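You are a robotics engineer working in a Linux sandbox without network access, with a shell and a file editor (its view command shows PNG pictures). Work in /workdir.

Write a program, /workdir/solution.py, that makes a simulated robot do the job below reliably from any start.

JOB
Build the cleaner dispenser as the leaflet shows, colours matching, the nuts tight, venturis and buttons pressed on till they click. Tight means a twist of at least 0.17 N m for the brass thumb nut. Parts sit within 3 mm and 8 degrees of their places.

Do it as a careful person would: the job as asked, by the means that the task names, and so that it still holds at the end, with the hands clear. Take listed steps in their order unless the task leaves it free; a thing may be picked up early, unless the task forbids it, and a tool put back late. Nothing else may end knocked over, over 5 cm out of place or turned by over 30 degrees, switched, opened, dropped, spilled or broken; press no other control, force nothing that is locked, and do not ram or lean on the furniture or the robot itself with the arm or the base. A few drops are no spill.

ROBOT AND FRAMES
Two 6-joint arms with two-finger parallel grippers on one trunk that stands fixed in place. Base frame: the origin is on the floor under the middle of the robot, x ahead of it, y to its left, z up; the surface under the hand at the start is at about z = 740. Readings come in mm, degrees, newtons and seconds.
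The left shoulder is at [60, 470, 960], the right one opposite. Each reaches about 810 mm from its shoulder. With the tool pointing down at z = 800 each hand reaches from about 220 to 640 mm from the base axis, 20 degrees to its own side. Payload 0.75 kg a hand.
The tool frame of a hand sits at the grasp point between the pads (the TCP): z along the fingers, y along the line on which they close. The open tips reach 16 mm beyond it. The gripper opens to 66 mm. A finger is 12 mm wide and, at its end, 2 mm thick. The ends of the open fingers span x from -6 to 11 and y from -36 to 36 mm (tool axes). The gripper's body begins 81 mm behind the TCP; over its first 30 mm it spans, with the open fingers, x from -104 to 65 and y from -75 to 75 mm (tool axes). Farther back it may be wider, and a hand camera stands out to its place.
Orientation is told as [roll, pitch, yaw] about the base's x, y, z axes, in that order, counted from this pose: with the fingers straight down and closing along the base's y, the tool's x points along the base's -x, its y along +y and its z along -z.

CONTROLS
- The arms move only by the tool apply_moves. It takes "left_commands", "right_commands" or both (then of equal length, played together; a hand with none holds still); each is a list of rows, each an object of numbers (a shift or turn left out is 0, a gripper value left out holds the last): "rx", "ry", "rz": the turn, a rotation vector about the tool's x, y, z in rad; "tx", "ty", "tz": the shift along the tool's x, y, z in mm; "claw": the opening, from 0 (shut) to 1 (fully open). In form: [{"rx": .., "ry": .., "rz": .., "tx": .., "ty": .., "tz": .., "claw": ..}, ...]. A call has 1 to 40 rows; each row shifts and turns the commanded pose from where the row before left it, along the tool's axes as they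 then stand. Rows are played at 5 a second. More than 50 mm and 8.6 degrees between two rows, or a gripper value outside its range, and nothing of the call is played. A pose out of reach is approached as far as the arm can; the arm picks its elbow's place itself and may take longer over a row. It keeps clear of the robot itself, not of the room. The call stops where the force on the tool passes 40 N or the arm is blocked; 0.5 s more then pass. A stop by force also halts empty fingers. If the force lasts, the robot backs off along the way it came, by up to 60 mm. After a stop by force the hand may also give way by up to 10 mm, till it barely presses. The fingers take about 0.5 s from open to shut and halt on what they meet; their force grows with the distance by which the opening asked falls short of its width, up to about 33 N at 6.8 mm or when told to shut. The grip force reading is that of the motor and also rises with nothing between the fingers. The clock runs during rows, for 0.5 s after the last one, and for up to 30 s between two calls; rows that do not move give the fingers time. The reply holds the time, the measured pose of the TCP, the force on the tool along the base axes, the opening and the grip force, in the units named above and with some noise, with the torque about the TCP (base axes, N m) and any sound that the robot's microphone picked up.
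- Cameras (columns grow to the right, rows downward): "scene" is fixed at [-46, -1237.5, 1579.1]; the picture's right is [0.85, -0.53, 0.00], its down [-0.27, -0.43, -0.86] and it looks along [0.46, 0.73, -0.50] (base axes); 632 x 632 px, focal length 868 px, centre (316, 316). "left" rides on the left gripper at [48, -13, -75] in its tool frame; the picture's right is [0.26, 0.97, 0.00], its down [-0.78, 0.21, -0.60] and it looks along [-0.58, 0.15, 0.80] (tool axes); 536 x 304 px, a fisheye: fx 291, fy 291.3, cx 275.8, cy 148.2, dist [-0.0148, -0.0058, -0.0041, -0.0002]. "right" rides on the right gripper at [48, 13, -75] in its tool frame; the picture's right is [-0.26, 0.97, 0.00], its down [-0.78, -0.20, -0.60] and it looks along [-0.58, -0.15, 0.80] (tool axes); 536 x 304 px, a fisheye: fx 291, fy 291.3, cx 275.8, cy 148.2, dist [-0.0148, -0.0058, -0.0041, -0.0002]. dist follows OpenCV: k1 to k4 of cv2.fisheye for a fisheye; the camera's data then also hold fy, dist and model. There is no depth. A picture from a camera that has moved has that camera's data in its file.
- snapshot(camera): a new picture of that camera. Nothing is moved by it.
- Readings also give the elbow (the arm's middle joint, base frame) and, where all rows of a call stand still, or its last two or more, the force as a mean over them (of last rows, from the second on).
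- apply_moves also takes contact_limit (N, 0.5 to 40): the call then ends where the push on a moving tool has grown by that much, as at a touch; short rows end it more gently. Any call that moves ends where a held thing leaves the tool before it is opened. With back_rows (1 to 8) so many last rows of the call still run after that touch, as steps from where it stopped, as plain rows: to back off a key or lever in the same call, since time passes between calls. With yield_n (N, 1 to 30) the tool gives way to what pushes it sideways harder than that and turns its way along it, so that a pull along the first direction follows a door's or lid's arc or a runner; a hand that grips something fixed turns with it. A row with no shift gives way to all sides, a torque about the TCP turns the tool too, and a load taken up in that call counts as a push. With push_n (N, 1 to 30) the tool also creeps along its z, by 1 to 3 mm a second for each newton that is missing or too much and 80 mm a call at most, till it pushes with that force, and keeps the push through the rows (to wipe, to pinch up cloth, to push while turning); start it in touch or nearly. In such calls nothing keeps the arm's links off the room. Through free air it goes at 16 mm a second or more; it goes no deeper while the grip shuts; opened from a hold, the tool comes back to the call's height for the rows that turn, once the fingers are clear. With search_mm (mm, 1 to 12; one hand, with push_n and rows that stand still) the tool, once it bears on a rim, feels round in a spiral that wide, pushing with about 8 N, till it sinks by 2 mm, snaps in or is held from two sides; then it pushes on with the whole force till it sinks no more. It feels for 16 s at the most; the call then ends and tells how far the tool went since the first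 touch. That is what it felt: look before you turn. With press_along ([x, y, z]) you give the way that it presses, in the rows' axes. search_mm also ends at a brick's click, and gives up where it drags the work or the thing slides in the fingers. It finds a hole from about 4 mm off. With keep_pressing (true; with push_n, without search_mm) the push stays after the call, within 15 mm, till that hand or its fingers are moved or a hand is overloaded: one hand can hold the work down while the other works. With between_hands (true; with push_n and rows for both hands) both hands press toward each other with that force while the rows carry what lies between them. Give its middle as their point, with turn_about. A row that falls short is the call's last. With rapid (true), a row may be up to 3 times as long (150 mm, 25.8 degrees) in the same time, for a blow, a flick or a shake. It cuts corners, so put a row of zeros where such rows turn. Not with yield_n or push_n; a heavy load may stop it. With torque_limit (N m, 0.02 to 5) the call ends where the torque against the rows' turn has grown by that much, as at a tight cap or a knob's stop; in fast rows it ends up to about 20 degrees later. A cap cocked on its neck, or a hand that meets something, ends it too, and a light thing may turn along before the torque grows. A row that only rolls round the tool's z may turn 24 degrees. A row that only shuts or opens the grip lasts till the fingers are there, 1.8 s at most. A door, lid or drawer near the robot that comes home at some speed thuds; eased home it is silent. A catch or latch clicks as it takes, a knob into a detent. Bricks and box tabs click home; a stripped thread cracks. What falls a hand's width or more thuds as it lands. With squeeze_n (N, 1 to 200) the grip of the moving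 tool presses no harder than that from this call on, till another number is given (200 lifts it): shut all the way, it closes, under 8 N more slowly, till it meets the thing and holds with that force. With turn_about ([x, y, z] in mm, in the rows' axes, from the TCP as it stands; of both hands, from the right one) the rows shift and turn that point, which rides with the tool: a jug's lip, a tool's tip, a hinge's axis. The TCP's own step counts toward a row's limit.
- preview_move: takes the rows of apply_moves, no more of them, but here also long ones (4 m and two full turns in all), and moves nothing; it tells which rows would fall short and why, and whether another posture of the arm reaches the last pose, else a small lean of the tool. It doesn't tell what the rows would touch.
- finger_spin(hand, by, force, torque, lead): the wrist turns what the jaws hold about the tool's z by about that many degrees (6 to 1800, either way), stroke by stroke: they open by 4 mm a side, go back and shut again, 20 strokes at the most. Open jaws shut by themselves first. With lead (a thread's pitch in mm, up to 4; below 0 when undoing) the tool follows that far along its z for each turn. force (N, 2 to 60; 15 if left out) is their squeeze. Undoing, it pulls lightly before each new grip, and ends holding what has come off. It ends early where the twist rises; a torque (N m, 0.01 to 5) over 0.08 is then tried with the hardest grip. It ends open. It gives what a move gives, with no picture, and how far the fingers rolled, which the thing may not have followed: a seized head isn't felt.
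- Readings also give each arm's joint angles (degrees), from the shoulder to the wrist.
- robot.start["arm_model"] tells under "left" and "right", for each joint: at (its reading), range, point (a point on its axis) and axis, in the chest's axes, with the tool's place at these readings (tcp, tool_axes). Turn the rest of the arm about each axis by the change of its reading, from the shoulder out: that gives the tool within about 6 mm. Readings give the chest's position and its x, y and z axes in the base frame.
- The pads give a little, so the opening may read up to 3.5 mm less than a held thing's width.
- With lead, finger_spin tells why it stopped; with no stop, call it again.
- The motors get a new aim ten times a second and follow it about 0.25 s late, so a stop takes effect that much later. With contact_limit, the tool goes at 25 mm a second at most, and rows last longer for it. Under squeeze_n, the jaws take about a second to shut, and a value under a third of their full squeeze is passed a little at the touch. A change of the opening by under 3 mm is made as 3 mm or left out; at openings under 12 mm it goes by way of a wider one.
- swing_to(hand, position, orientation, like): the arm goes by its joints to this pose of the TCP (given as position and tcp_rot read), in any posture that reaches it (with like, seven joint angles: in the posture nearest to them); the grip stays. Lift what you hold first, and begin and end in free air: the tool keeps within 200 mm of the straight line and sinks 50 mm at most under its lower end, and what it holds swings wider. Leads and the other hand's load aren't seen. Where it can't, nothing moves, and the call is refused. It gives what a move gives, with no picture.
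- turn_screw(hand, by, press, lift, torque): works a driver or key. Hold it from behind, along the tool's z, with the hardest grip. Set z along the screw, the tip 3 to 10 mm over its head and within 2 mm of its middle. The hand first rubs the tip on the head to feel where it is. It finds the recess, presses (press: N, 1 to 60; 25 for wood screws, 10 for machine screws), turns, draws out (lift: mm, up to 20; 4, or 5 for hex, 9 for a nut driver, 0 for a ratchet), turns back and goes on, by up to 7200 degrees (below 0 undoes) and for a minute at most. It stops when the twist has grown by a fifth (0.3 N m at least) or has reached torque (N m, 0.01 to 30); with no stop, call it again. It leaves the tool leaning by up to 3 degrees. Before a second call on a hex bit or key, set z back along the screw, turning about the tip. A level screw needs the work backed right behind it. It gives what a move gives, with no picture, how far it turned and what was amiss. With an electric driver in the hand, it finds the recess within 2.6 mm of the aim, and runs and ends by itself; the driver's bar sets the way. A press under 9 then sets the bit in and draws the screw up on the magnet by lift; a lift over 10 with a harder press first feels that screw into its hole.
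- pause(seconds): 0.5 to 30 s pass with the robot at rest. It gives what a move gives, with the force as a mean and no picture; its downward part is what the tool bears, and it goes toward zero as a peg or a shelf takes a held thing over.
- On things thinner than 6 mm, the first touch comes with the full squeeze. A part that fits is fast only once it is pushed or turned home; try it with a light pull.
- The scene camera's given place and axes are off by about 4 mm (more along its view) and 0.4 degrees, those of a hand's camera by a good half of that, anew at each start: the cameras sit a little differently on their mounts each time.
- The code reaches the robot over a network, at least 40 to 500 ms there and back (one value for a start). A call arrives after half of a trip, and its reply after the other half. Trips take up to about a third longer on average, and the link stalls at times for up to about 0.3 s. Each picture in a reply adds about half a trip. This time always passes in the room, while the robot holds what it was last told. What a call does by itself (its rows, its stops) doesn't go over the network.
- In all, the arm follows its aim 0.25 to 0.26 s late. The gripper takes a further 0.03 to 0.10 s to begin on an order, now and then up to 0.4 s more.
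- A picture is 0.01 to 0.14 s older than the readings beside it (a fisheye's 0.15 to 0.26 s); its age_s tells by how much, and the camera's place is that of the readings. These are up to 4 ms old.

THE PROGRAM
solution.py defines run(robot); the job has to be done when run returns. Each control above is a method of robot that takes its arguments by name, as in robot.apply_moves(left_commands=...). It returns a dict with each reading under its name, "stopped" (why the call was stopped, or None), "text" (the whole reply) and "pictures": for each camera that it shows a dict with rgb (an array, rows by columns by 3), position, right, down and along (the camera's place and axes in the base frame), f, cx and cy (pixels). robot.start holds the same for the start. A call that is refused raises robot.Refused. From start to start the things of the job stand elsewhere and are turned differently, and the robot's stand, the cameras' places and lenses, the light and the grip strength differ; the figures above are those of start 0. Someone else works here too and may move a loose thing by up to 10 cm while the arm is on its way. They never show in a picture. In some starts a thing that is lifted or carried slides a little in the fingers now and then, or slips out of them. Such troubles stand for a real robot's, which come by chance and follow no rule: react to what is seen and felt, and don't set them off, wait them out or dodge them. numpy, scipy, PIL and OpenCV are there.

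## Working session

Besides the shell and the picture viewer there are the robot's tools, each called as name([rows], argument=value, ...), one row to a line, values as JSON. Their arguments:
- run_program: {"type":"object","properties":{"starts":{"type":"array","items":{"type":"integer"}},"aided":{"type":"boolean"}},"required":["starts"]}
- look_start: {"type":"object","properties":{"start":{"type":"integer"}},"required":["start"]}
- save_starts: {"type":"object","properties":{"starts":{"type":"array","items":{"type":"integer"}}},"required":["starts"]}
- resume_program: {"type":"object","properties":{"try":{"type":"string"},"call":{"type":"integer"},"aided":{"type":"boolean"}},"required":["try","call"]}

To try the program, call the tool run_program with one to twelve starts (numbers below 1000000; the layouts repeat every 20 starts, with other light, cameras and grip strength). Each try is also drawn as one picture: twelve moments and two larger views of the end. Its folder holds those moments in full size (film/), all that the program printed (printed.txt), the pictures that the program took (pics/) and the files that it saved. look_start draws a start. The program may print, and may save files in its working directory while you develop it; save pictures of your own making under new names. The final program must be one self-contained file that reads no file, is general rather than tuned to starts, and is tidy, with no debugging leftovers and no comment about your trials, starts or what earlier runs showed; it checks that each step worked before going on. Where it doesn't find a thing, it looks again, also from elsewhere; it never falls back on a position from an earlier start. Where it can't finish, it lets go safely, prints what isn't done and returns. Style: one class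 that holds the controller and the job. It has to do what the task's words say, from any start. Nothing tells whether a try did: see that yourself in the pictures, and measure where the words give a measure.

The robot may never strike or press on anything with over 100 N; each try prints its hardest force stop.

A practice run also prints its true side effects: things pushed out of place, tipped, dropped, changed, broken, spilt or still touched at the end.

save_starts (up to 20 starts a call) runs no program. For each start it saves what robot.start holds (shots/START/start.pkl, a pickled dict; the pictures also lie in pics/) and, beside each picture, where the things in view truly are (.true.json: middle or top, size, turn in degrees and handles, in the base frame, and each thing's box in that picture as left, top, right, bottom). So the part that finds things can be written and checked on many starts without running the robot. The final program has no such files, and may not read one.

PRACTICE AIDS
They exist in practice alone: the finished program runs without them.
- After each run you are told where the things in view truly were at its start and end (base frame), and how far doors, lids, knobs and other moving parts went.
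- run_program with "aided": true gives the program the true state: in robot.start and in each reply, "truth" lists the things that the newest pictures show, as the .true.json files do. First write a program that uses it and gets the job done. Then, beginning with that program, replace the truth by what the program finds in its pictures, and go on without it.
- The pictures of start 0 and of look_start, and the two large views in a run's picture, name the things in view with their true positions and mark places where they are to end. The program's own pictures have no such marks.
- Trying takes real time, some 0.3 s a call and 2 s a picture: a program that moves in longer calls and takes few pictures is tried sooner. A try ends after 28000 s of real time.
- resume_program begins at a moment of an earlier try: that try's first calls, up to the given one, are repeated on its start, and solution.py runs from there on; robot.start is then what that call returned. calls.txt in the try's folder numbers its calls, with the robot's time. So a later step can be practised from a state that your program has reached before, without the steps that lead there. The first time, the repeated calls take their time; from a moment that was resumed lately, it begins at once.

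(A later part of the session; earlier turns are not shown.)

resume_program(try="022_start4", call=97)

```text
start 4: the program ran to its end; ended at 300 s after 56 calls; force stops 0; side effects: mix venturi is still touched; picture: runs/023_start4/film.png
truly, at the start (base frame, mm): dispenser chassis middle [520.0, -13.0, 771.0], turned -81.0 degrees; red piston middle [558.0, 241.0, 770.0], turned 121.0 degrees; yellow metering tip middle [705.0, 256.0, 758.0], turned 99.0 degrees; return spring middle [463.0, -244.0, 751.0], turned 70.0 degrees; blue piston middle [611.0, 349.0, 770.0], turned 93.0 degrees; purple metering tip middle [693.0, 335.0, 758.0], turned 99.0 degrees; return spring middle [376.0, -225.0, 751.0], turned 54.0 degrees; green piston middle [618.0, 216.0, 770.0], turned 65.0 degrees; orange metering tip middle [699.0, 296.0, 758.0], turned 99.0 degrees; return spring middle [384.0, -339.0, 751.0], turned 129.0 degrees; valve cover middle [693.0, -371.0, 747.0], turned -82.0 degrees; venturi middle [359.0, 134.0, 756.0], turned -51.0 degrees; red push button middle [510.0, -384.0, 749.0], turned 101.0 degrees; venturi middle [462.0, 236.0, 756.0], turned -111.0 degrees; blue push button middle [597.0, -285.0, 749.0], turned 76.0 degrees; venturi middle [503.0, 306.0, 756.0], turned -84.0 degrees
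truly, at the end (base frame, mm): dispenser chassis middle [293.0, -60.0, 771.0], turned -84.0 degrees; red piston middle [558.0, 241.0, 770.0], turned 121.0 degrees; yellow metering tip middle [705.0, 256.0, 758.0], turned 99.0 degrees; return spring middle [463.0, -244.0, 751.0], turned 70.0 degrees; blue piston middle [611.0, 349.0, 770.0], turned 93.0 degrees; purple metering tip middle [693.0, 335.0, 758.0], turned 99.0 degrees; return spring middle [362.0, -269.0, 751.0], turned 54.0 degrees; green piston middle [618.0, 216.0, 770.0], turned 65.0 degrees; orange metering tip middle [699.0, 296.0, 758.0], turned 99.0 degrees; return spring middle [384.0, -339.0, 751.0], turned 129.0 degrees; valve cover middle [693.0, -371.0, 747.0], turned -82.0 degrees; venturi middle [359.0, 134.0, 756.0], turned -51.0 degrees; red push button middle [510.0, -384.0, 749.0], turned 101.0 degrees; venturi middle [277.0, -69.0, 793.0], turned -84.0 degrees; blue push button middle [597.0, -285.0, 749.0], turned 76.0 degrees; venturi middle [503.0, 306.0, 756.0], turned -84.0 degrees
0.21 -0.49 -0.98  0.15  0.16  0.3 ] miss [-0.04 -0.12  0.27 -0.03 -0.23  0.1 ] mm [0.2, 0.6, -0.1]
trav [ 0.55  1.8  -1.35  0.39  0.93  0.97] aim [ 0.23 -0.42 -1.13  0.16  0.29  0.25] miss [ 0.02  0.17 -0.3  -0.05  0.14 -0.14] mm [0.4, -0.7, -0.1]
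trav [ 0.46  1.91 -1.38  0.46  0.66  0.85] aim [ 0.22 -0.51 -0.96  0.19  0.21  0.33] miss [ 0.03  0.07 -0.08  0.02  0.15  0.15] mm [-0.4, 0.1, -0.2]
trav [ 0.51  2.13 -1.85  0.43  1.01  1.  ] aim [ 0.2  -0.55 -0.91  0.19  0.12  0.25] miss [-0.02  0.12 -0.21  0.16  0.16 -0.08] mm [-0.1, -0.4, -0.1]
trav [ 0.59  2.01 -1.49  0.28  0.81  0.96] aim [ 0.21 -0.61 -0.8   0.1   0.04  0.29] miss [-0.03 -0.19  0.38  0.   -0.37 -0.11] mm [0.1, 0.5, -0.0]
trav [ 0.27  1.94 -1.54  0.9   0.9   0.55] aim [ 0.23 -0.51 -1.01  0.1   0.24  0.35] miss [ 0.05  0.08 -0.26 -0.09  0.29  0.31] mm [-0.0, -0.3, 0.5]
trav [ 0.46  1.92 -1.57  0.44  0.92  0.76] aim [ 0.2  -0.55 -0.86  0.15  0.08  0.18] miss [ 0.09 -0.24  0.45 -0.14 -0.32  0.08] mm [-0.7, 0.6, 0.1]
[67.16 56.6  46.34 -1.66 75.5  75.39] [-0.08  0.69  0.25  0.51  0.14 -0.21] [0.23 0.83 0.48 0.19 0.17 0.35] [ 0.   -2.16 -0.97 -0.52 -0.06 -0.01]
trav [ 0.4   2.44 -2.22  0.51  1.53  0.58] aim [ 0.15 -0.67 -1.19  0.17  0.26  0.14] miss [-0.1  -0.1  -0.1   0.11  0.08  0.  ] mm [0.7, -0.2, 1.6]
trav [ 0.47  2.38 -2.99  0.43  1.84  0.93] aim [ 0.24 -0.59 -1.1   0.06  0.19  0.13] miss [ 0.04  0.11 -0.18  0.06  0.14 -0.14] mm [-0.6, -0.3, -0.2]
trav [ 0.46  2.22 -2.74  0.53  1.78  0.9 ] aim [ 0.22 -0.64 -1.    0.03  0.11  0.21] miss [ 0.1  -0.11  0.13 -0.21 -0.13 -0.12] mm [-0.2, -0.3, 0.4]
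trav [ 0.45  2.14 -2.57  0.73  1.75  0.95] aim [ 0.16 -0.58 -1.08  0.15  0.19  0.28] miss [ 0.02 -0.02  0.06 -0.14 -0.02 -0.01] mm [0.2, 0.2, -0.1]
trav [ 0.45  2.05 -2.34  0.56  1.44  0.69] aim [ 0.15 -0.57 -1.11  0.22  0.2   0.28] miss [-0.03  0.03 -0.04  0.19  0.01 -0.04] mm [-0.3, -0.2, -0.0]
trav [ 0.52  2.46 -3.27  0.61  2.18  0.82] aim [ 0.17 -0.59 -1.09  0.12  0.19  0.31] miss [ 0.02 -0.13  0.21  0.08 -0.11  0.04] mm [-0.6, 0.0, 0.2]
trav [ 0.55  2.22 -2.76  0.54  1.78  0.78] aim [ 0.16 -0.52 -1.2   0.07  0.25  0.29] miss [ 0.01  0.21 -0.44 -0.26  0.32 -0.01] mm [0.9, 0.1, 0.1]
trav [ 0.51  2.41 -3.18  0.31  2.06  0.89] aim [ 0.15 -0.63 -0.96  0.21  0.07  0.29] miss [ 0.    0.06 -0.07 -0.01 -0.05 -0.17] mm [0.2, -0.3, -0.3]
trav [ 0.39  2.51 -3.28  0.64  2.04  0.7 ] aim [ 0.15 -0.66 -0.93  0.22  0.1   0.38] miss [-0.05 -0.25  0.59 -0.02 -0.39  0.1 ] mm [0.3, 0.8, -0.5]
[153 300s] real 51 cpu 1
```

```bash
cd /workdir; ls; wc -l src/*
```

```text
my
pics
runs
shots
solution.py
src
start0
   97 src/a_geom.py
  128 src/b_parts.py
  360 src/c_vision.py
  139 src/d_arm.py
   72 src/d_grasp.py
  119 src/e_core.py
  257 src/f_sense.py
   65 src/g_plan.py
  136 src/h_handle.py
   68 src/i_job.py
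 1441 total
```

```bash
cd /workdir; cat src/a_geom.py src/b_parts.py
```

```text
from itertools import combinations, product
from types import SimpleNamespace

import cv2
import numpy as np
from scipy.spatial import cKDTree
from scipy.spatial.transform import Rotation

TABLE = 740.0
UP = np.array([0.0, 0.0, 1.0])
FINGERS_DOWN = np.diag([-1.0, 1.0, -1.0])
PICTURE_NOISE = [0.12, 0.12, 0.12, 0.06, 0.06, 0.06]


# ---------------------------------------------------------------- poses

def turn(vector):
    return cv2.Rodrigues(np.asarray(vector, float))[0]


def turn_vector(rotation):
    return Rotation.from_matrix(rotation).as_rotvec()


def about_z(degrees):
    return turn(UP * np.radians(degrees))


def pose(rotation, position):
    result = np.eye(4)
    result[:3, :3], result[:3, 3] = rotation, position
    return result


def shift(x, y, z):
    return pose(np.eye(3), [x, y, z])


def standing(x, y, yaw, z=TABLE):
    return pose(about_z(yaw), [x, y, z])


def inverse(frame):
    return pose(frame[:3, :3].T, -frame[:3, :3].T @ frame[:3, 3])


def carry(frame, points):
    return np.asarray(points, float) @ frame[:3, :3].T + frame[:3, 3]


def twist_pose(twist):
    """The pose of a small shift (mm) and turn (rad)."""
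    return pose(turn(twist[3:]), twist[:3])


def pose_twist(frame):
    return np.r_[frame[:3, 3], turn_vector(frame[:3, :3])]


def adjoint(frame):
    """Takes a twist from a frame's own axes and origin to those of its parent."""
    rotation = frame[:3, :3]
    result = np.kron(np.eye(2), rotation)
    result[:3, 3:] = np.cross(frame[:3, 3], rotation.T).T
    return result


def tool_axes(angles):
    return Rotation.from_euler("xyz", angles, degrees=True).as_matrix() @ FINGERS_DOWN


def unit(vector):
    vector = np.asarray(vector, float)
    return vector / (np.linalg.norm(vector, axis=-1, keepdims=True) + 1e-12)


def heading(vector):
    return float(np.degrees(np.arctan2(vector[1], vector[0])))


def wrap(degrees, period=360.0):
    return (degrees + period / 2) % period - period / 2


def angle_between(a, b):
    return float(np.degrees(np.arccos(np.clip(unit(a) @ unit(b), -1, 1))))


def variances(spread):
    """The covariance of a twist whose parts are unsure by so many mm and degrees."""
    return np.diag(np.r_[spread[:3], np.radians(spread[3:])] ** 2)


def on_table(points):
    return (points[..., 0] > 190) & (points[..., 0] < 770) & (points[..., 1] > -650) & (points[..., 1] < 450)


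# ---------------------------------------------------------------- the parts, in mm, standing on z = 0

COLOURS = {
    "table": (112, 134, 148), "steel": (142, 134, 120), "wall": (95, 90, 85), "stud": (190, 185, 175),
    "grey": (66, 64, 62), "hole": (20, 20, 20), "black": (50, 47, 45), "white": (200, 192, 180),
    "brass": (160, 112, 35), "red": (172, 48, 38), "blue": (48, 82, 150), "green": (52, 120, 60),
    "yellow": (205, 155, 30), "purple": (105, 48, 135), "orange": (200, 85, 28), "wire": (150, 148, 142),
    "port": (95, 88, 80)}
HUES = {"red": -29, "orange": 0, "yellow": 21, "green": 112, "blue": -175, "purple": -111}
CHANNELS = [(-68.0, "red", "yellow"), (0.0, "blue", "purple"), (68.0, "green", "orange")]
STUDS = (-110.0, 110.0)
VALVE_ROW, LABEL_ROW, VENTURI_ROW = 47.0, -69.9, -8.7
PLATE_TOP, VALVE_TOP = 9.0, 41.0


def block(colour, x, y, z, drawn=True):
    return np.mean([x, y, z], 1), np.ptp([x, y, z], axis=1) / 2, (0, 0, 0), colour, drawn


def rod(colour, radius, span, at=(0, 0), axis=2, drawn=True):
    return (np.insert(np.array(at, float), axis, np.mean(span)), np.insert([radius * 1.0] * 2, axis, np.ptp(span) / 2),
            np.arange(3) != axis, colour, drawn)


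def spot(colour, radius, z, at=(0, 0), layer=1):
    return rod(colour, radius, (z, z + 0.02 * layer), at)


def paint_of(colour):
    """The group of colours that a picture tells apart."""
    return "yellow" if colour == "brass" else colour if colour in HUES else "plain"


def skin_of(centre, half, across, gap):
    """Points on the surface of a piece, about a gap apart."""
    lines = [np.linspace(-1, 1, int(2 * size / gap) + 2) for size in half]
    if not across.any():
        points = np.array(list(product(*lines)))
        return centre + half * points[np.abs(points).max(1) == 1]
    axis = int(np.argmin(across))
    ring = np.linspace(0, 2 * np.pi, max(12, int(6 * half[axis - 1] / gap)), endpoint=False)
    levels = [(1, level) for level in lines[axis]] + [(0.5, -1), (0.5, 1)]
    return centre + half * np.vstack([np.insert(size * np.c_[np.cos(ring), np.sin(ring)], axis, level, 1) for size, level in levels])


def make_solid(pieces):
    centre, half, across, names, drawn = (np.array(column) for column in zip(*pieces))
    low, high = (centre - half).min(0), (centre + half).max(0)
    across = across.astype(bool)
    shapes = list(zip(centre, half, across))
    skins = [skin_of(*shape, 8 if shape[1][:2].min() > 50 else 4) if shape[1].min() > 0.2 else np.empty((0, 3)) for shape in shapes]
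    return SimpleNamespace(centre=centre, half=half, across=across, round=across.any(1), radius=(half * across).max(1),
                           colour=np.array([COLOURS[name] for name in names], float), drawn=drawn,
                           low=low, high=high, middle=(low + high) / 2, extent=np.linalg.norm(high - low) / 2,
                           hulls=[(paint_of(name), skin_of(*shape, 45)) for name, shape in zip(names, shapes)],
                           skin=np.vstack(skins))


def chassis_pieces():
    pieces = [block("steel", (-135, 135), (-83, 87), (6, PLATE_TOP), False),
              block("wall", (-135, 135), (84.5, 87), (PLATE_TOP, 30), False),
              rod("grey", 7.9, (-135.5, 110), (VALVE_ROW, 19), 0), rod("brass", 11, (-151, -135.5), (VALVE_ROW, 19), 0)]
    for x, colour, _ in CHANNELS:
        at = (x, VALVE_ROW)
        pieces += [rod("grey", 19, (PLATE_TOP, VALVE_TOP), at), spot(colour, 18.5, VALVE_TOP, at),
                   spot("grey", 14.6, VALVE_TOP, at, 2), spot("hole", 12.5, VALVE_TOP, at, 3),
                   block(colour, (x - 28.65, x + 28.65), (LABEL_ROW - 9, LABEL_ROW + 9), (PLATE_TOP, PLATE_TOP + 0.05))]
        for (y, gap), side in product(((11.2, 7.6), (-28.7, 6.7)), (-1, 1)):
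            pieces.append(block("black", (x + side * gap, x + side * (gap + 3)), (y - 3.25, y + 3.25), (PLATE_TOP, 24)))
    for x in STUDS:
        pieces += [rod("grey", 8.7, (PLATE_TOP, VALVE_TOP), (x, VALVE_ROW)), rod("stud", 2.95, (VALVE_TOP, 60), (x, VALVE_ROW))]
    return pieces


def pieces_of(kind, colour):
    return chassis_pieces() if kind == "chassis" else {
        "venturi": [block(colour, (-9.9, 9.9), (-15.8, 15.8), (0.7, 20)), rod(colour, 8.45, (20, 32)), spot("port", 4.3, 32),
                    rod(colour, 6.95, (15.8, 33.5), (0, 10.5), 1), rod(colour, 5.8, (-47, -15.8), (0, 10.5), 1)],
        "tip": [rod(colour, 3.9, (0, 12)), rod(colour, 7.5, (12.2, 22)), rod(colour, 3.9, (22, 31))],
        "piston": [rod(colour, 12, (0.5, 18.5)), rod(colour, 4.8, (18.5, 59.3))],
        "cover": [block(colour, (-125.8, 125.8), (-25.9, 25.9), (0, 14.5))]
                 + [spot("hole", 5.5, 14.5, (x, 0)) for x, _, _ in CHANNELS] + [spot("hole", 3.45, 14.5, (x, 0)) for x in STUDS],
        "nut": [rod(colour, 6.5, (0, 4), drawn=False), rod(colour, 12, (4, 13.6)), spot("hole", 3.4, 13.6)],
        "spring": [rod(colour, 8.2, (0, 21.5))],
        "button": [rod(colour, 15, (0.5, 8)), rod(colour, 15.35, (8, 16.6))],
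        "rack": [block(colour, (-60, 60), (-18, 18), (0, 15))]}[kind]


def lying(degrees, axis, height):
    return pose(turn(np.eye(3)[axis] * np.radians(degrees)), height * UP)


def make_things(first_slot):
    valves = [colour for _, colour, _ in CHANNELS]
    stock = {"chassis": ["steel"], "rack": ["black"], "cover": ["black"], "venturi": ["white"] * 3, "piston": valves,
             "tip": [tip for _, _, tip in CHANNELS], "nut": ["brass"] * 2, "spring": ["wire"] * 3, "button": valves}
    things = [SimpleNamespace(kind=kind, colour=colour, solid=make_solid(pieces_of(kind, colour)), holder=None, frame=None,
                              last=None, fitted=False) for kind, colours in stock.items() for colour in colours]
    for number, thing in enumerate(things):
        thing.slot = first_slot + 6 * number
    return things


ROUND_KINDS = ("tip", "piston", "nut", "spring", "button")
TUMBLED = {
    "venturi": [lying(90, 1, 10), lying(-90, 1, 10)], "tip": [lying(90, 1, 7.5)], "piston": [lying(90, 1, 12)],
    "spring": [lying(90, 1, 8.2)], "button": [lying(90, 1, 15.3), lying(180, 1, 17.5)],
    "nut": [lying(90, 1, 12), lying(180, 1, 14)]}


def table_spread(thing, frame):
    """How unsure the pose of a thing is that has just been found, or let go, on the table."""
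    if frame[2, 2] > 0.9:
        return [3, 3, 1 if thing.kind == "tip" else 0.15, 0.1, 0.1, 0.1 if thing.kind in ROUND_KINDS else 5]
    return [3, 3, 1.5, 7, 7, 8]


FINGER_CONTOUR = [(16.92, 19.7, -25), (8.64, 0.37, 17.6), (-1.35, 0, 16.55), (-21.53, 5.54, -40)]
FINGER_HULLS = [
    FINGER_CONTOUR + [(-25, 7, -60), (19.6, 26, -40), (19.6, 5, -39), (10, 12, -70)],
    [(x, y, z) for y in (5, 25) for x, z in ((20, -39), (26, -42), (29.5, -48), (29, -54), (21, -60), (19, -80), (0, -80))]]


LEFT_HAND_KINDS = ("venturi", "tip", "rack", "piston")
BUILD_PLACE = (295, -80)
DRAG_FORCE = 6.0
```

```bash
cd /workdir; cat src/c_vision.py
```

```text
# ---------------------------------------------------------------- cameras

def make_view(picture):
    """A picture with its lens, ready for measuring."""
    rgb = np.asarray(picture["rgb"], np.float32)
    axes = np.array([picture["right"], picture["down"], picture["along"]], float).T
    view = SimpleNamespace(
        rgb=cv2.GaussianBlur(rgb, (0, 0), 0.6), size=np.array(rgb.shape[1::-1]), dist=picture.get("dist"),
        focal=np.array([picture["f"], picture.get("fy", picture["f"])], float),
        centre=np.array([picture["cx"], picture["cy"]], float) - 0.5,
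        read=pose(Rotation.from_matrix(axes).as_matrix(), picture["position"]),
        hidden=np.zeros(rgb.shape[:2], bool), balance=np.zeros(3))
    return view


def distort(view, angle):
    return angle * (1 + sum(k * angle ** (2 * i + 2) for i, k in enumerate(view.dist)))


def project(view, points):
    points = np.asarray(points, float)
    if view.dist is None:
        return points[..., :2] / np.maximum(points[..., 2:], 1e-6) * view.focal + view.centre
    radius = np.hypot(points[..., 0], points[..., 1]) + 1e-9
    angle = np.minimum(np.arctan2(radius, points[..., 2]), 1.5)
    return points[..., :2] * (distort(view, angle) / radius)[..., None] * view.focal + view.centre


def sight_lines(view, pixels):
    flat = (np.asarray(pixels, float) - view.centre) / view.focal
    radius = np.hypot(flat[..., 0], flat[..., 1]) + 1e-9
    angles = np.linspace(0, 1.5, 600)
    angle = np.arctan(radius) if view.dist is None else np.interp(radius, distort(view, angles), angles)
    return np.concatenate([flat * (np.sin(angle) / radius)[..., None], np.cos(angle)[..., None]], -1)


def is_shown(view, pixels, border=3):
    inside = np.all((pixels >= border) & (pixels <= view.size - 1 - border), -1)
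    at = np.clip(np.round(pixels).astype(int), 0, view.size - 1)
    return inside & ~view.hidden[at[..., 1], at[..., 0]]


def colours_at(image, pixels):
    grid = pixels.reshape(len(pixels), -1, 2).astype(np.float32)
    found = cv2.remap(image, grid, None, cv2.INTER_LINEAR, borderMode=cv2.BORDER_REPLICATE)
    return found.reshape(pixels.shape[:-1] + (3,))


def tone(rgb):
    """Log brightness and two log colour contrasts, which shade hardly changes."""
    rgb = np.maximum(rgb, 0)
    level = rgb.mean(-1, keepdims=True)
    red, green, blue = np.moveaxis(np.log(rgb + 0.15 * level + 6), -1, 0)
    return np.stack([np.log(level[..., 0] + 8), (red - blue) * 0.707, (2 * green - red - blue) * 0.408], -1)


# ---------------------------------------------------------------- solids

def cast(solid, origin, lines):
    """Where lines from one point first meet a solid: distance, piece and normal."""
    offset = (origin - solid.centre)[None]
    reciprocal = 1 / np.where(np.abs(lines) < 1e-9, 1e-9, lines)[:, None]
    middle, spread = -offset * reciprocal, solid.half[None] * np.abs(reciprocal)
    enter, leave = middle - spread, middle + spread
    enter = np.where(solid.across[None], -np.inf, enter)
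    leave = np.where(solid.across[None], np.inf, leave)
    face = enter.argmax(2)
    near, far = enter.max(2), leave.min(2)
    a = lines ** 2 @ solid.across.T + 1e-12
    b = lines @ (offset[0] * solid.across).T
    c = (offset[0] ** 2 * solid.across).sum(1) - solid.radius ** 2
    root = np.sqrt(np.maximum(b * b - a * c, 0))
    on_barrel = solid.round & ((-b - root) / a > near)
    near = np.where(on_barrel, (-b - root) / a, near)
    far = np.where(solid.round, np.minimum(far, (-b + root) / a), far)
    near = np.where((near < far) & (near > 0), near, np.inf)
    piece = near.argmin(1)
    each = np.arange(len(lines))
    distance = near[each, piece]
    radial = (origin + np.minimum(distance, 1e5)[:, None] * lines - solid.centre[piece]) * solid.across[piece]
    flat = -np.eye(3)[face[each, piece]] * np.sign(lines)
    barrel = on_barrel[each, piece]
    return distance, piece * 4 + np.where(barrel, 3, face[each, piece]), np.where(barrel[:, None], unit(radial), flat)


def outline(solid, origin, step):
    """Points on a solid's edges and contours as seen from a point, an angle of step apart."""
    pieces, spots, tangents = [], [], []
    eye = np.eye(3)
    for index in np.flatnonzero(solid.drawn):
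        half, gap = solid.half[index], step * np.linalg.norm(origin - solid.centre[index])
        toward = origin - solid.centre[index]
        lines = []
        if solid.round[index]:
            axis = int(np.argmin(solid.across[index]))
            first, second, radius = (axis + 1) % 3, (axis + 2) % 3, solid.radius[index]
            angles = np.linspace(0, 2 * np.pi, max(8, int(2 * np.pi * radius / gap)), endpoint=False)[:, None]
            for end in (1, -1) if half[axis] > 0.2 else (1 if toward[axis] > 0 else -1,):
                spots.append(np.cos(angles) * eye[first] + np.sin(angles) * eye[second] + end * eye[axis])
                tangents.append(np.cos(angles) * eye[second] - np.sin(angles) * eye[first])
                pieces.append(np.full(len(angles), index))
            away = np.hypot(toward[first], toward[second])
            if away > radius:
                for side in (1, -1):
                    angle = np.arctan2(toward[second], toward[first]) + side * np.arccos(radius / away)
                    lines.append((np.cos(angle) * eye[first] + np.sin(angle) * eye[second], axis))
        else:
            for axis in range(3):
                first, second = (axis + 1) % 3, (axis + 2) % 3
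                for a, b in ((1, 1), (1, -1), (-1, 1), (-1, -1)):
                    facing = a * toward[first] > half[first] or b * toward[second] > half[second]
                    if facing and (half[2] > 0.2 or axis == 2 or (a if first == 2 else b) > 0):
                        lines.append((a * eye[first] + b * eye[second], axis))
        for base, axis in lines:
            count = int(2 * half[axis] / gap + 0.5)
            along = (np.arange(count)[:, None] + 0.5) / max(count, 1) * 2 - 1
            spots.append(base + along * eye[axis])
            tangents.append(np.tile(eye[axis], (count, 1)))
            pieces.append(np.full(count, index))
    return np.concatenate(pieces), np.concatenate(spots), np.concatenate(tangents)


def render(view, bodies, pixels, up):
    """What the pixels should show, given solids and their poses in the camera's frame."""
    lines = sight_lines(view, pixels)
    depth = np.full(len(lines), np.inf)
    label = np.full(len(lines), -1)
    colour = np.tile(np.array(COLOURS["table"], float), (len(lines), 1))
    for number, (solid, frame) in enumerate(bodies):
        middle = carry(frame, solid.middle)
        near = np.flatnonzero(middle @ middle - np.maximum(lines @ middle, 0) ** 2 < solid.extent ** 2)
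        if len(near):
            distance, face, normal = cast(solid, inverse(frame)[:3, 3], lines[near] @ frame[:3, :3])
            front = distance < depth[near]
            light = 0.72 + 0.28 * normal[front] @ (up @ frame[:3, :3])
            near = near[front]
            depth[near], label[near] = distance[front], number * 1000 + face[front]
            colour[near] = solid.colour[face[front] // 4] * light[:, None]
    return depth, label, colour


def edge_points(view, bodies, chosen, up, spacing):
    """The visible edge points of the chosen bodies, with the colours due on their two sides."""
    rows = []
    for number in chosen:
        solid, frame = bodies[number]
        piece, spot, tangent = outline(solid, inverse(frame)[:3, 3], spacing / view.focal[0])
        point = carry(frame, solid.centre[piece] + spot * solid.half[piece])
        rows.append(np.c_[point, tangent @ frame[:3, :3].T, number * 250 + piece, spot])
    rows = np.vstack(rows)
    rows = rows[(rows[:, 2] > 5) & is_shown(view, project(view, rows[:, :3]))]
    point, pixel = rows[:, :3], project(view, rows[:, :3])
    along = project(view, point + 0.05 * rows[:, 3:6]) - pixel
    normal = unit(along)[:, ::-1] * [1, -1]
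    probes = pixel[:, None] + normal[:, None] * np.array([-2.0, -0.2, 0.2, 2.0])[:, None]
    depth, label, colour = render(view, bodies, probes.reshape(-1, 2), up)
    depth, label, colour = depth.reshape(-1, 4), label.reshape(-1, 4), colour.reshape(-1, 4, 3)
    distance = np.linalg.norm(point, axis=1)
    own = (label[:, 1:3] // 4 == rows[:, 6:7]) & (np.abs(depth[:, 1:3] - distance[:, None]) < 3 + 0.02 * distance[:, None])
    due = tone(colour[:, [0, 3]])
    contrast = np.linalg.norm((due[:, 1] - due[:, 0]) * [1, 2, 2], axis=1)
    clean = np.abs(tone(colour[:, 1:3]) - due).max((1, 2)) < 0.2 + 0.15 * contrast
    keep = own.any(1) & (label[:, 1] != label[:, 2]) & (contrast > 0.2) & clean
    return SimpleNamespace(point=point[keep], pixel=pixel[keep], normal=normal[keep], due=due[keep],
                           step=unit(colour[keep, 3] - colour[keep, 0]), open=label[keep][:, [0, 3]] < 0,
                           piece=rows[keep, 6].astype(int), spot=rows[keep, 7:])


def edge_likeness(view, edges, before, after):
    """How well (0 to 1) the tones found on both sides of each edge point fit those that are due."""
    due, open_side = edges.due[:, None], edges.open[:, None]
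    found = np.stack([before, after], 2) - view.balance
    slack = 0.11 + 0.22 * np.linalg.norm(due[..., 1:], axis=-1)
    slack = slack + 0.1 * np.linalg.norm(due[:, :, 0, 1:] - due[:, :, 1, 1:], axis=-1)[..., None]
    hue = np.exp(-0.5 * ((found[..., 1:] - due[..., 1:]) ** 2).sum(-1) / slack ** 2)
    hue = np.where(open_side, 0.3 + 0.7 * hue, hue).prod(-1)
    jump, due_jump = found[:, :, 1] - found[:, :, 0], due[:, :, 1] - due[:, :, 0]
    bright = np.exp(-0.5 * ((jump[..., 0] - due_jump[..., 0]) / (0.3 + 0.45 * np.abs(due_jump[..., 0]))) ** 2)
    weights = np.array([1.0, 4.0, 4.0])
    share = (jump * due_jump) @ weights / (due_jump ** 2 @ weights)
    return hue * bright * np.clip(share * 3, 0, 1)


def best_shifts(view, edges, reach, count):
    """The shifts of the whole outline in the picture that fit best."""
    stride = 2 if reach < 45 else 3
    line = np.arange(-(int(reach) // stride), int(reach) // stride + 1) * stride
    grid = np.stack(np.meshgrid(line, line), -1).reshape(-1, 2)
    some = slice(None, None, max(1, len(edges.point) // 140))
    edges = SimpleNamespace(**{name: values[some] for name, values in vars(edges).items()})
    places = edges.pixel[:, None] + grid
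    tones = tone(view.rgb).astype(np.float32)
    sides = [colours_at(tones, places + side * edges.normal[:, None]) for side in (-2.5, 2.5)]
    likeness = np.where(is_shown(view, places), edge_likeness(view, edges, *sides), 0.1)
    score = likeness.mean(0) * (1 - 0.25 * (grid ** 2).sum(1) / reach ** 2)
    found = []
    for _ in range(count):
        best = grid[score.argmax()]
        if found and score.max() < 0.7 * found[0][1]:
            break
        found.append((best, score.max()))
        score[np.linalg.norm(grid - best, axis=1) < 7] = -1
    return [best for best, _ in found]


def edge_candidates(view, edges, reach):
    """Along each edge point's normal: where the picture has edges, and how well each fits."""
    offsets = np.arange(-reach - 2, reach + 2.1, 0.5)
    places = edges.pixel[:, None] + edges.normal[:, None] * offsets[:, None]
    aside = edges.normal[:, None, ::-1] * [1, -1]
    profile = sum(colours_at(view.rgb, places + k * aside) for k in (-1, 0, 1)) / 3
    level = (profile * edges.step[:, None]).sum(-1)
    slope = level[:, 2:] - level[:, :-2]
    left, mid, right = slope[:, 2:-4], slope[:, 3:-3], slope[:, 4:-2]
    peak = (mid > left) & (mid >= right) & (mid > 1.2) & is_shown(view, places[:, 4:-4])
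    where = offsets[4:-4] + 0.25 * (left - right) / np.minimum(left + right - 2 * mid, -1e-6) * peak
    tones = tone(profile)
    return where, edge_likeness(view, edges, tones[:, :-8], tones[:, 8:]) * peak


def pixel_jacobian(view, points):
    """How pixels move with a twist of the points in the camera's frame."""
    base = project(view, points)
    by_shift = np.stack([(project(view, points + 0.01 * axis) - base) / 0.01 for axis in np.eye(3)], -1)
    return np.concatenate([by_shift, np.cross(points[:, None], by_shift)], -1)


def settle_outline(view, edges_at, prior, twist):
    """Draws an outline onto the picture's edges, from a first twist."""
    weight_of_prior = np.linalg.inv(prior)
    for reach, widths in ((8, (4, 3, 2.2, 1.6)), (5, (2.2, 1.5, 1.1)), (3, (1.2, 0.9, 0.7, 0.7))):
        edges = edges_at(twist_pose(twist))
        if len(edges.point) < 8:
            return None
        where, likeness = edge_candidates(view, edges, reach)
        slopes = np.einsum("ni,nij->nj", edges.normal, pixel_jacobian(view, edges.point))
        change = np.zeros(6)
        for width in widths:
            miss = where - (slopes @ change)[:, None]
            share = likeness * np.exp(-0.5 * (miss / width) ** 2)
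            total = share.sum(1)
            trust = total / (total + 0.1)
            scale = 1 / (max(width, 0.8) ** 2 * max(1.0, np.sqrt(trust.sum() / 12)))
            miss = (share * miss).sum(1) / (total + 1e-9)
            information = scale * slopes.T @ (slopes * trust[:, None])
            pull = scale * slopes.T @ (trust * miss)
            last = np.linalg.solve(information + weight_of_prior, pull - weight_of_prior @ (twist + change))
            change = change + last
        twist = pose_twist(twist_pose(change) @ twist_pose(twist))
    return SimpleNamespace(twist=twist, information=information, pull=pull - information @ last,
                           quality=float(trust.mean()), support=float(trust.sum()), edges=edges, trust=trust,
                           miss=miss + slopes @ (change - last), surprise=float(twist @ weight_of_prior @ twist))


def fit_outline(view, edges_at, prior, tries=2):
    """Finds the twist (camera frame) that lays an outline on the picture; None if it is out of sight."""
    edges = edges_at(np.eye(4))
    if len(edges.point) < 8:
        return None
    slopes = pixel_jacobian(view, edges.point)
    mean = slopes.mean(0)
    spread = mean @ prior @ mean.T
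    reach = min(3 * np.sqrt(np.linalg.eigvalsh(spread)[1]), 75)
    starts = [np.zeros(2)] if reach < 6 else best_shifts(view, edges, reach, tries)
    gain = prior @ mean.T @ np.linalg.inv(spread + np.eye(2))
    results = [settle_outline(view, edges_at, prior, gain @ start) for start in starts]
    results = [result for result in results if result is not None]
    return max(results, key=lambda r: r.quality * r.support ** 0.25 * np.exp(-r.surprise / 200), default=None)


def fit(view, bodies, chosen, up, prior, tries=2):
    """Fits the chosen bodies as one rigid group, the others hiding what they hide."""
    def edges_at(move):
        moved = [(solid, move @ frame if k in chosen else frame) for k, (solid, frame) in enumerate(bodies)]
        return edge_points(view, moved, chosen, up, 4.0)
    return fit_outline(view, edges_at, prior, tries)


def paints_in(view):
    """For each group of colours, the pixels that show it."""
    tones = tone(view.rgb) - view.balance
    warmth, greenness = tones[..., 1] - 0.02, tones[..., 2] - 0.02
    hue = np.degrees(np.arctan2(greenness, warmth))
    nearest = np.abs(wrap(hue[..., None] - list(HUES.values()))).argmin(-1)
    strength = np.hypot(warmth, greenness)
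    paints = {name: (nearest == k) & (strength > (0.42 if name == "blue" else 0.3)) for k, name in enumerate(HUES)}
    plain = (strength < 0.2) & (warmth > -0.11)
    wire = cv2.morphologyEx(plain.astype(np.uint8), cv2.MORPH_CLOSE, np.ones((5, 5), np.uint8)) > 0
    return dict(paints, brass=paints["yellow"], steel=plain, wire=wire,
                white=plain & (tones[..., 0] > 4.5), black=plain & (tones[..., 0] < 4.62))


def silhouette(view, solid, frame, paint=None):
    """The pixels that a solid covers, or those of its pieces of one paint."""
    mask = np.zeros(view.hidden.shape, np.uint8)
    for own, hull in solid.hulls:
        points = carry(frame, hull)
        points = points[points[:, 2] > 5]
        if paint in (None, own) and len(points):
            cv2.fillConvexPoly(mask, cv2.convexHull(np.round(project(view, points) * 4).astype(np.int32)), 1, shift=2)
    return mask


def grown(mask, pixels):
    return cv2.dilate(mask.astype(np.uint8), np.ones((2 * pixels + 1,) * 2, np.uint8)) > 0


def blobs_in(mask, least):
    """Each patch of a mask, as its own mask and its middle."""
    opened = cv2.morphologyEx(mask.astype(np.uint8), cv2.MORPH_OPEN, np.ones((2, 2), np.uint8))
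    count, labels, stats, middles = cv2.connectedComponentsWithStats(opened)
    return [(labels == k, middles[k]) for k in range(1, count) if stats[k, cv2.CC_STAT_AREA] >= least]


def best_overlap(evidence, mask):
    """The shift that lays a mask on the most evidence, and how much that is."""
    left, top, width, height = cv2.boundingRect(mask)
    if not width:
        return np.zeros(2), 0.0
    slack = max(width, height) // 3 + 2
    window = np.pad(evidence, slack)[top:top + height + 2 * slack, left:left + width + 2 * slack]
    _, most, _, at = cv2.minMaxLoc(cv2.matchTemplate(window, np.float32(mask[top:top + height, left:left + width]), cv2.TM_CCORR))
    return np.array(at, float) - slack, most


def finger_points(points, side, opening):
    points = np.array(points, float)
    points[..., 1] = side * (points[..., 1] + opening / 2)
    return points


def finger_edges(view, tool, opening, contour=None):
    """The fingers' own contour, for a pose of the tool in the camera's frame."""
    contour = np.array(FINGER_CONTOUR if contour is None else contour)
    points, normals = [], []
    for side in (-1, 1):
        corners = carry(tool, finger_points(contour, side, opening))
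        for start, end, count in zip(corners, corners[1:], (22, 7, 22)):
            line = start + np.linspace(0.06, 0.94, count)[:, None] * (end - start)
            along = unit(project(view, line + 0.01 * (end - start)) - project(view, line))
            points.append(line)
            normals.append(along[:, ::-1] * [-side, side])
    points, normals = np.vstack(points), np.vstack(normals)
    count = len(points)
    due = tone(np.array([COLOURS["black"], COLOURS["table"]], float))
    return SimpleNamespace(point=points, pixel=project(view, points), normal=normals, due=np.tile(due, (count, 1, 1)),
                           step=np.full((count, 3), 0.577), open=np.tile([False, True], (count, 1)),
                           piece=np.zeros(count, int), spot=np.zeros((count, 3)))


def finger_mask(view, tool, opening):
    mask = np.zeros(view.hidden.shape, np.uint8)
    for side in (-1, 1):
        for hull in FINGER_HULLS:
            corners = carry(tool, finger_points(hull, side, opening))
            between = corners[:, None, None] + np.linspace(0, 0.5, 4)[:, None] * (corners[None] - corners[:, None])[:, :, None]
            cv2.fillConvexPoly(mask, cv2.convexHull(np.round(project(view, between.reshape(-1, 3))).astype(np.int32)), 1)
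    return grown(mask, 2)
```

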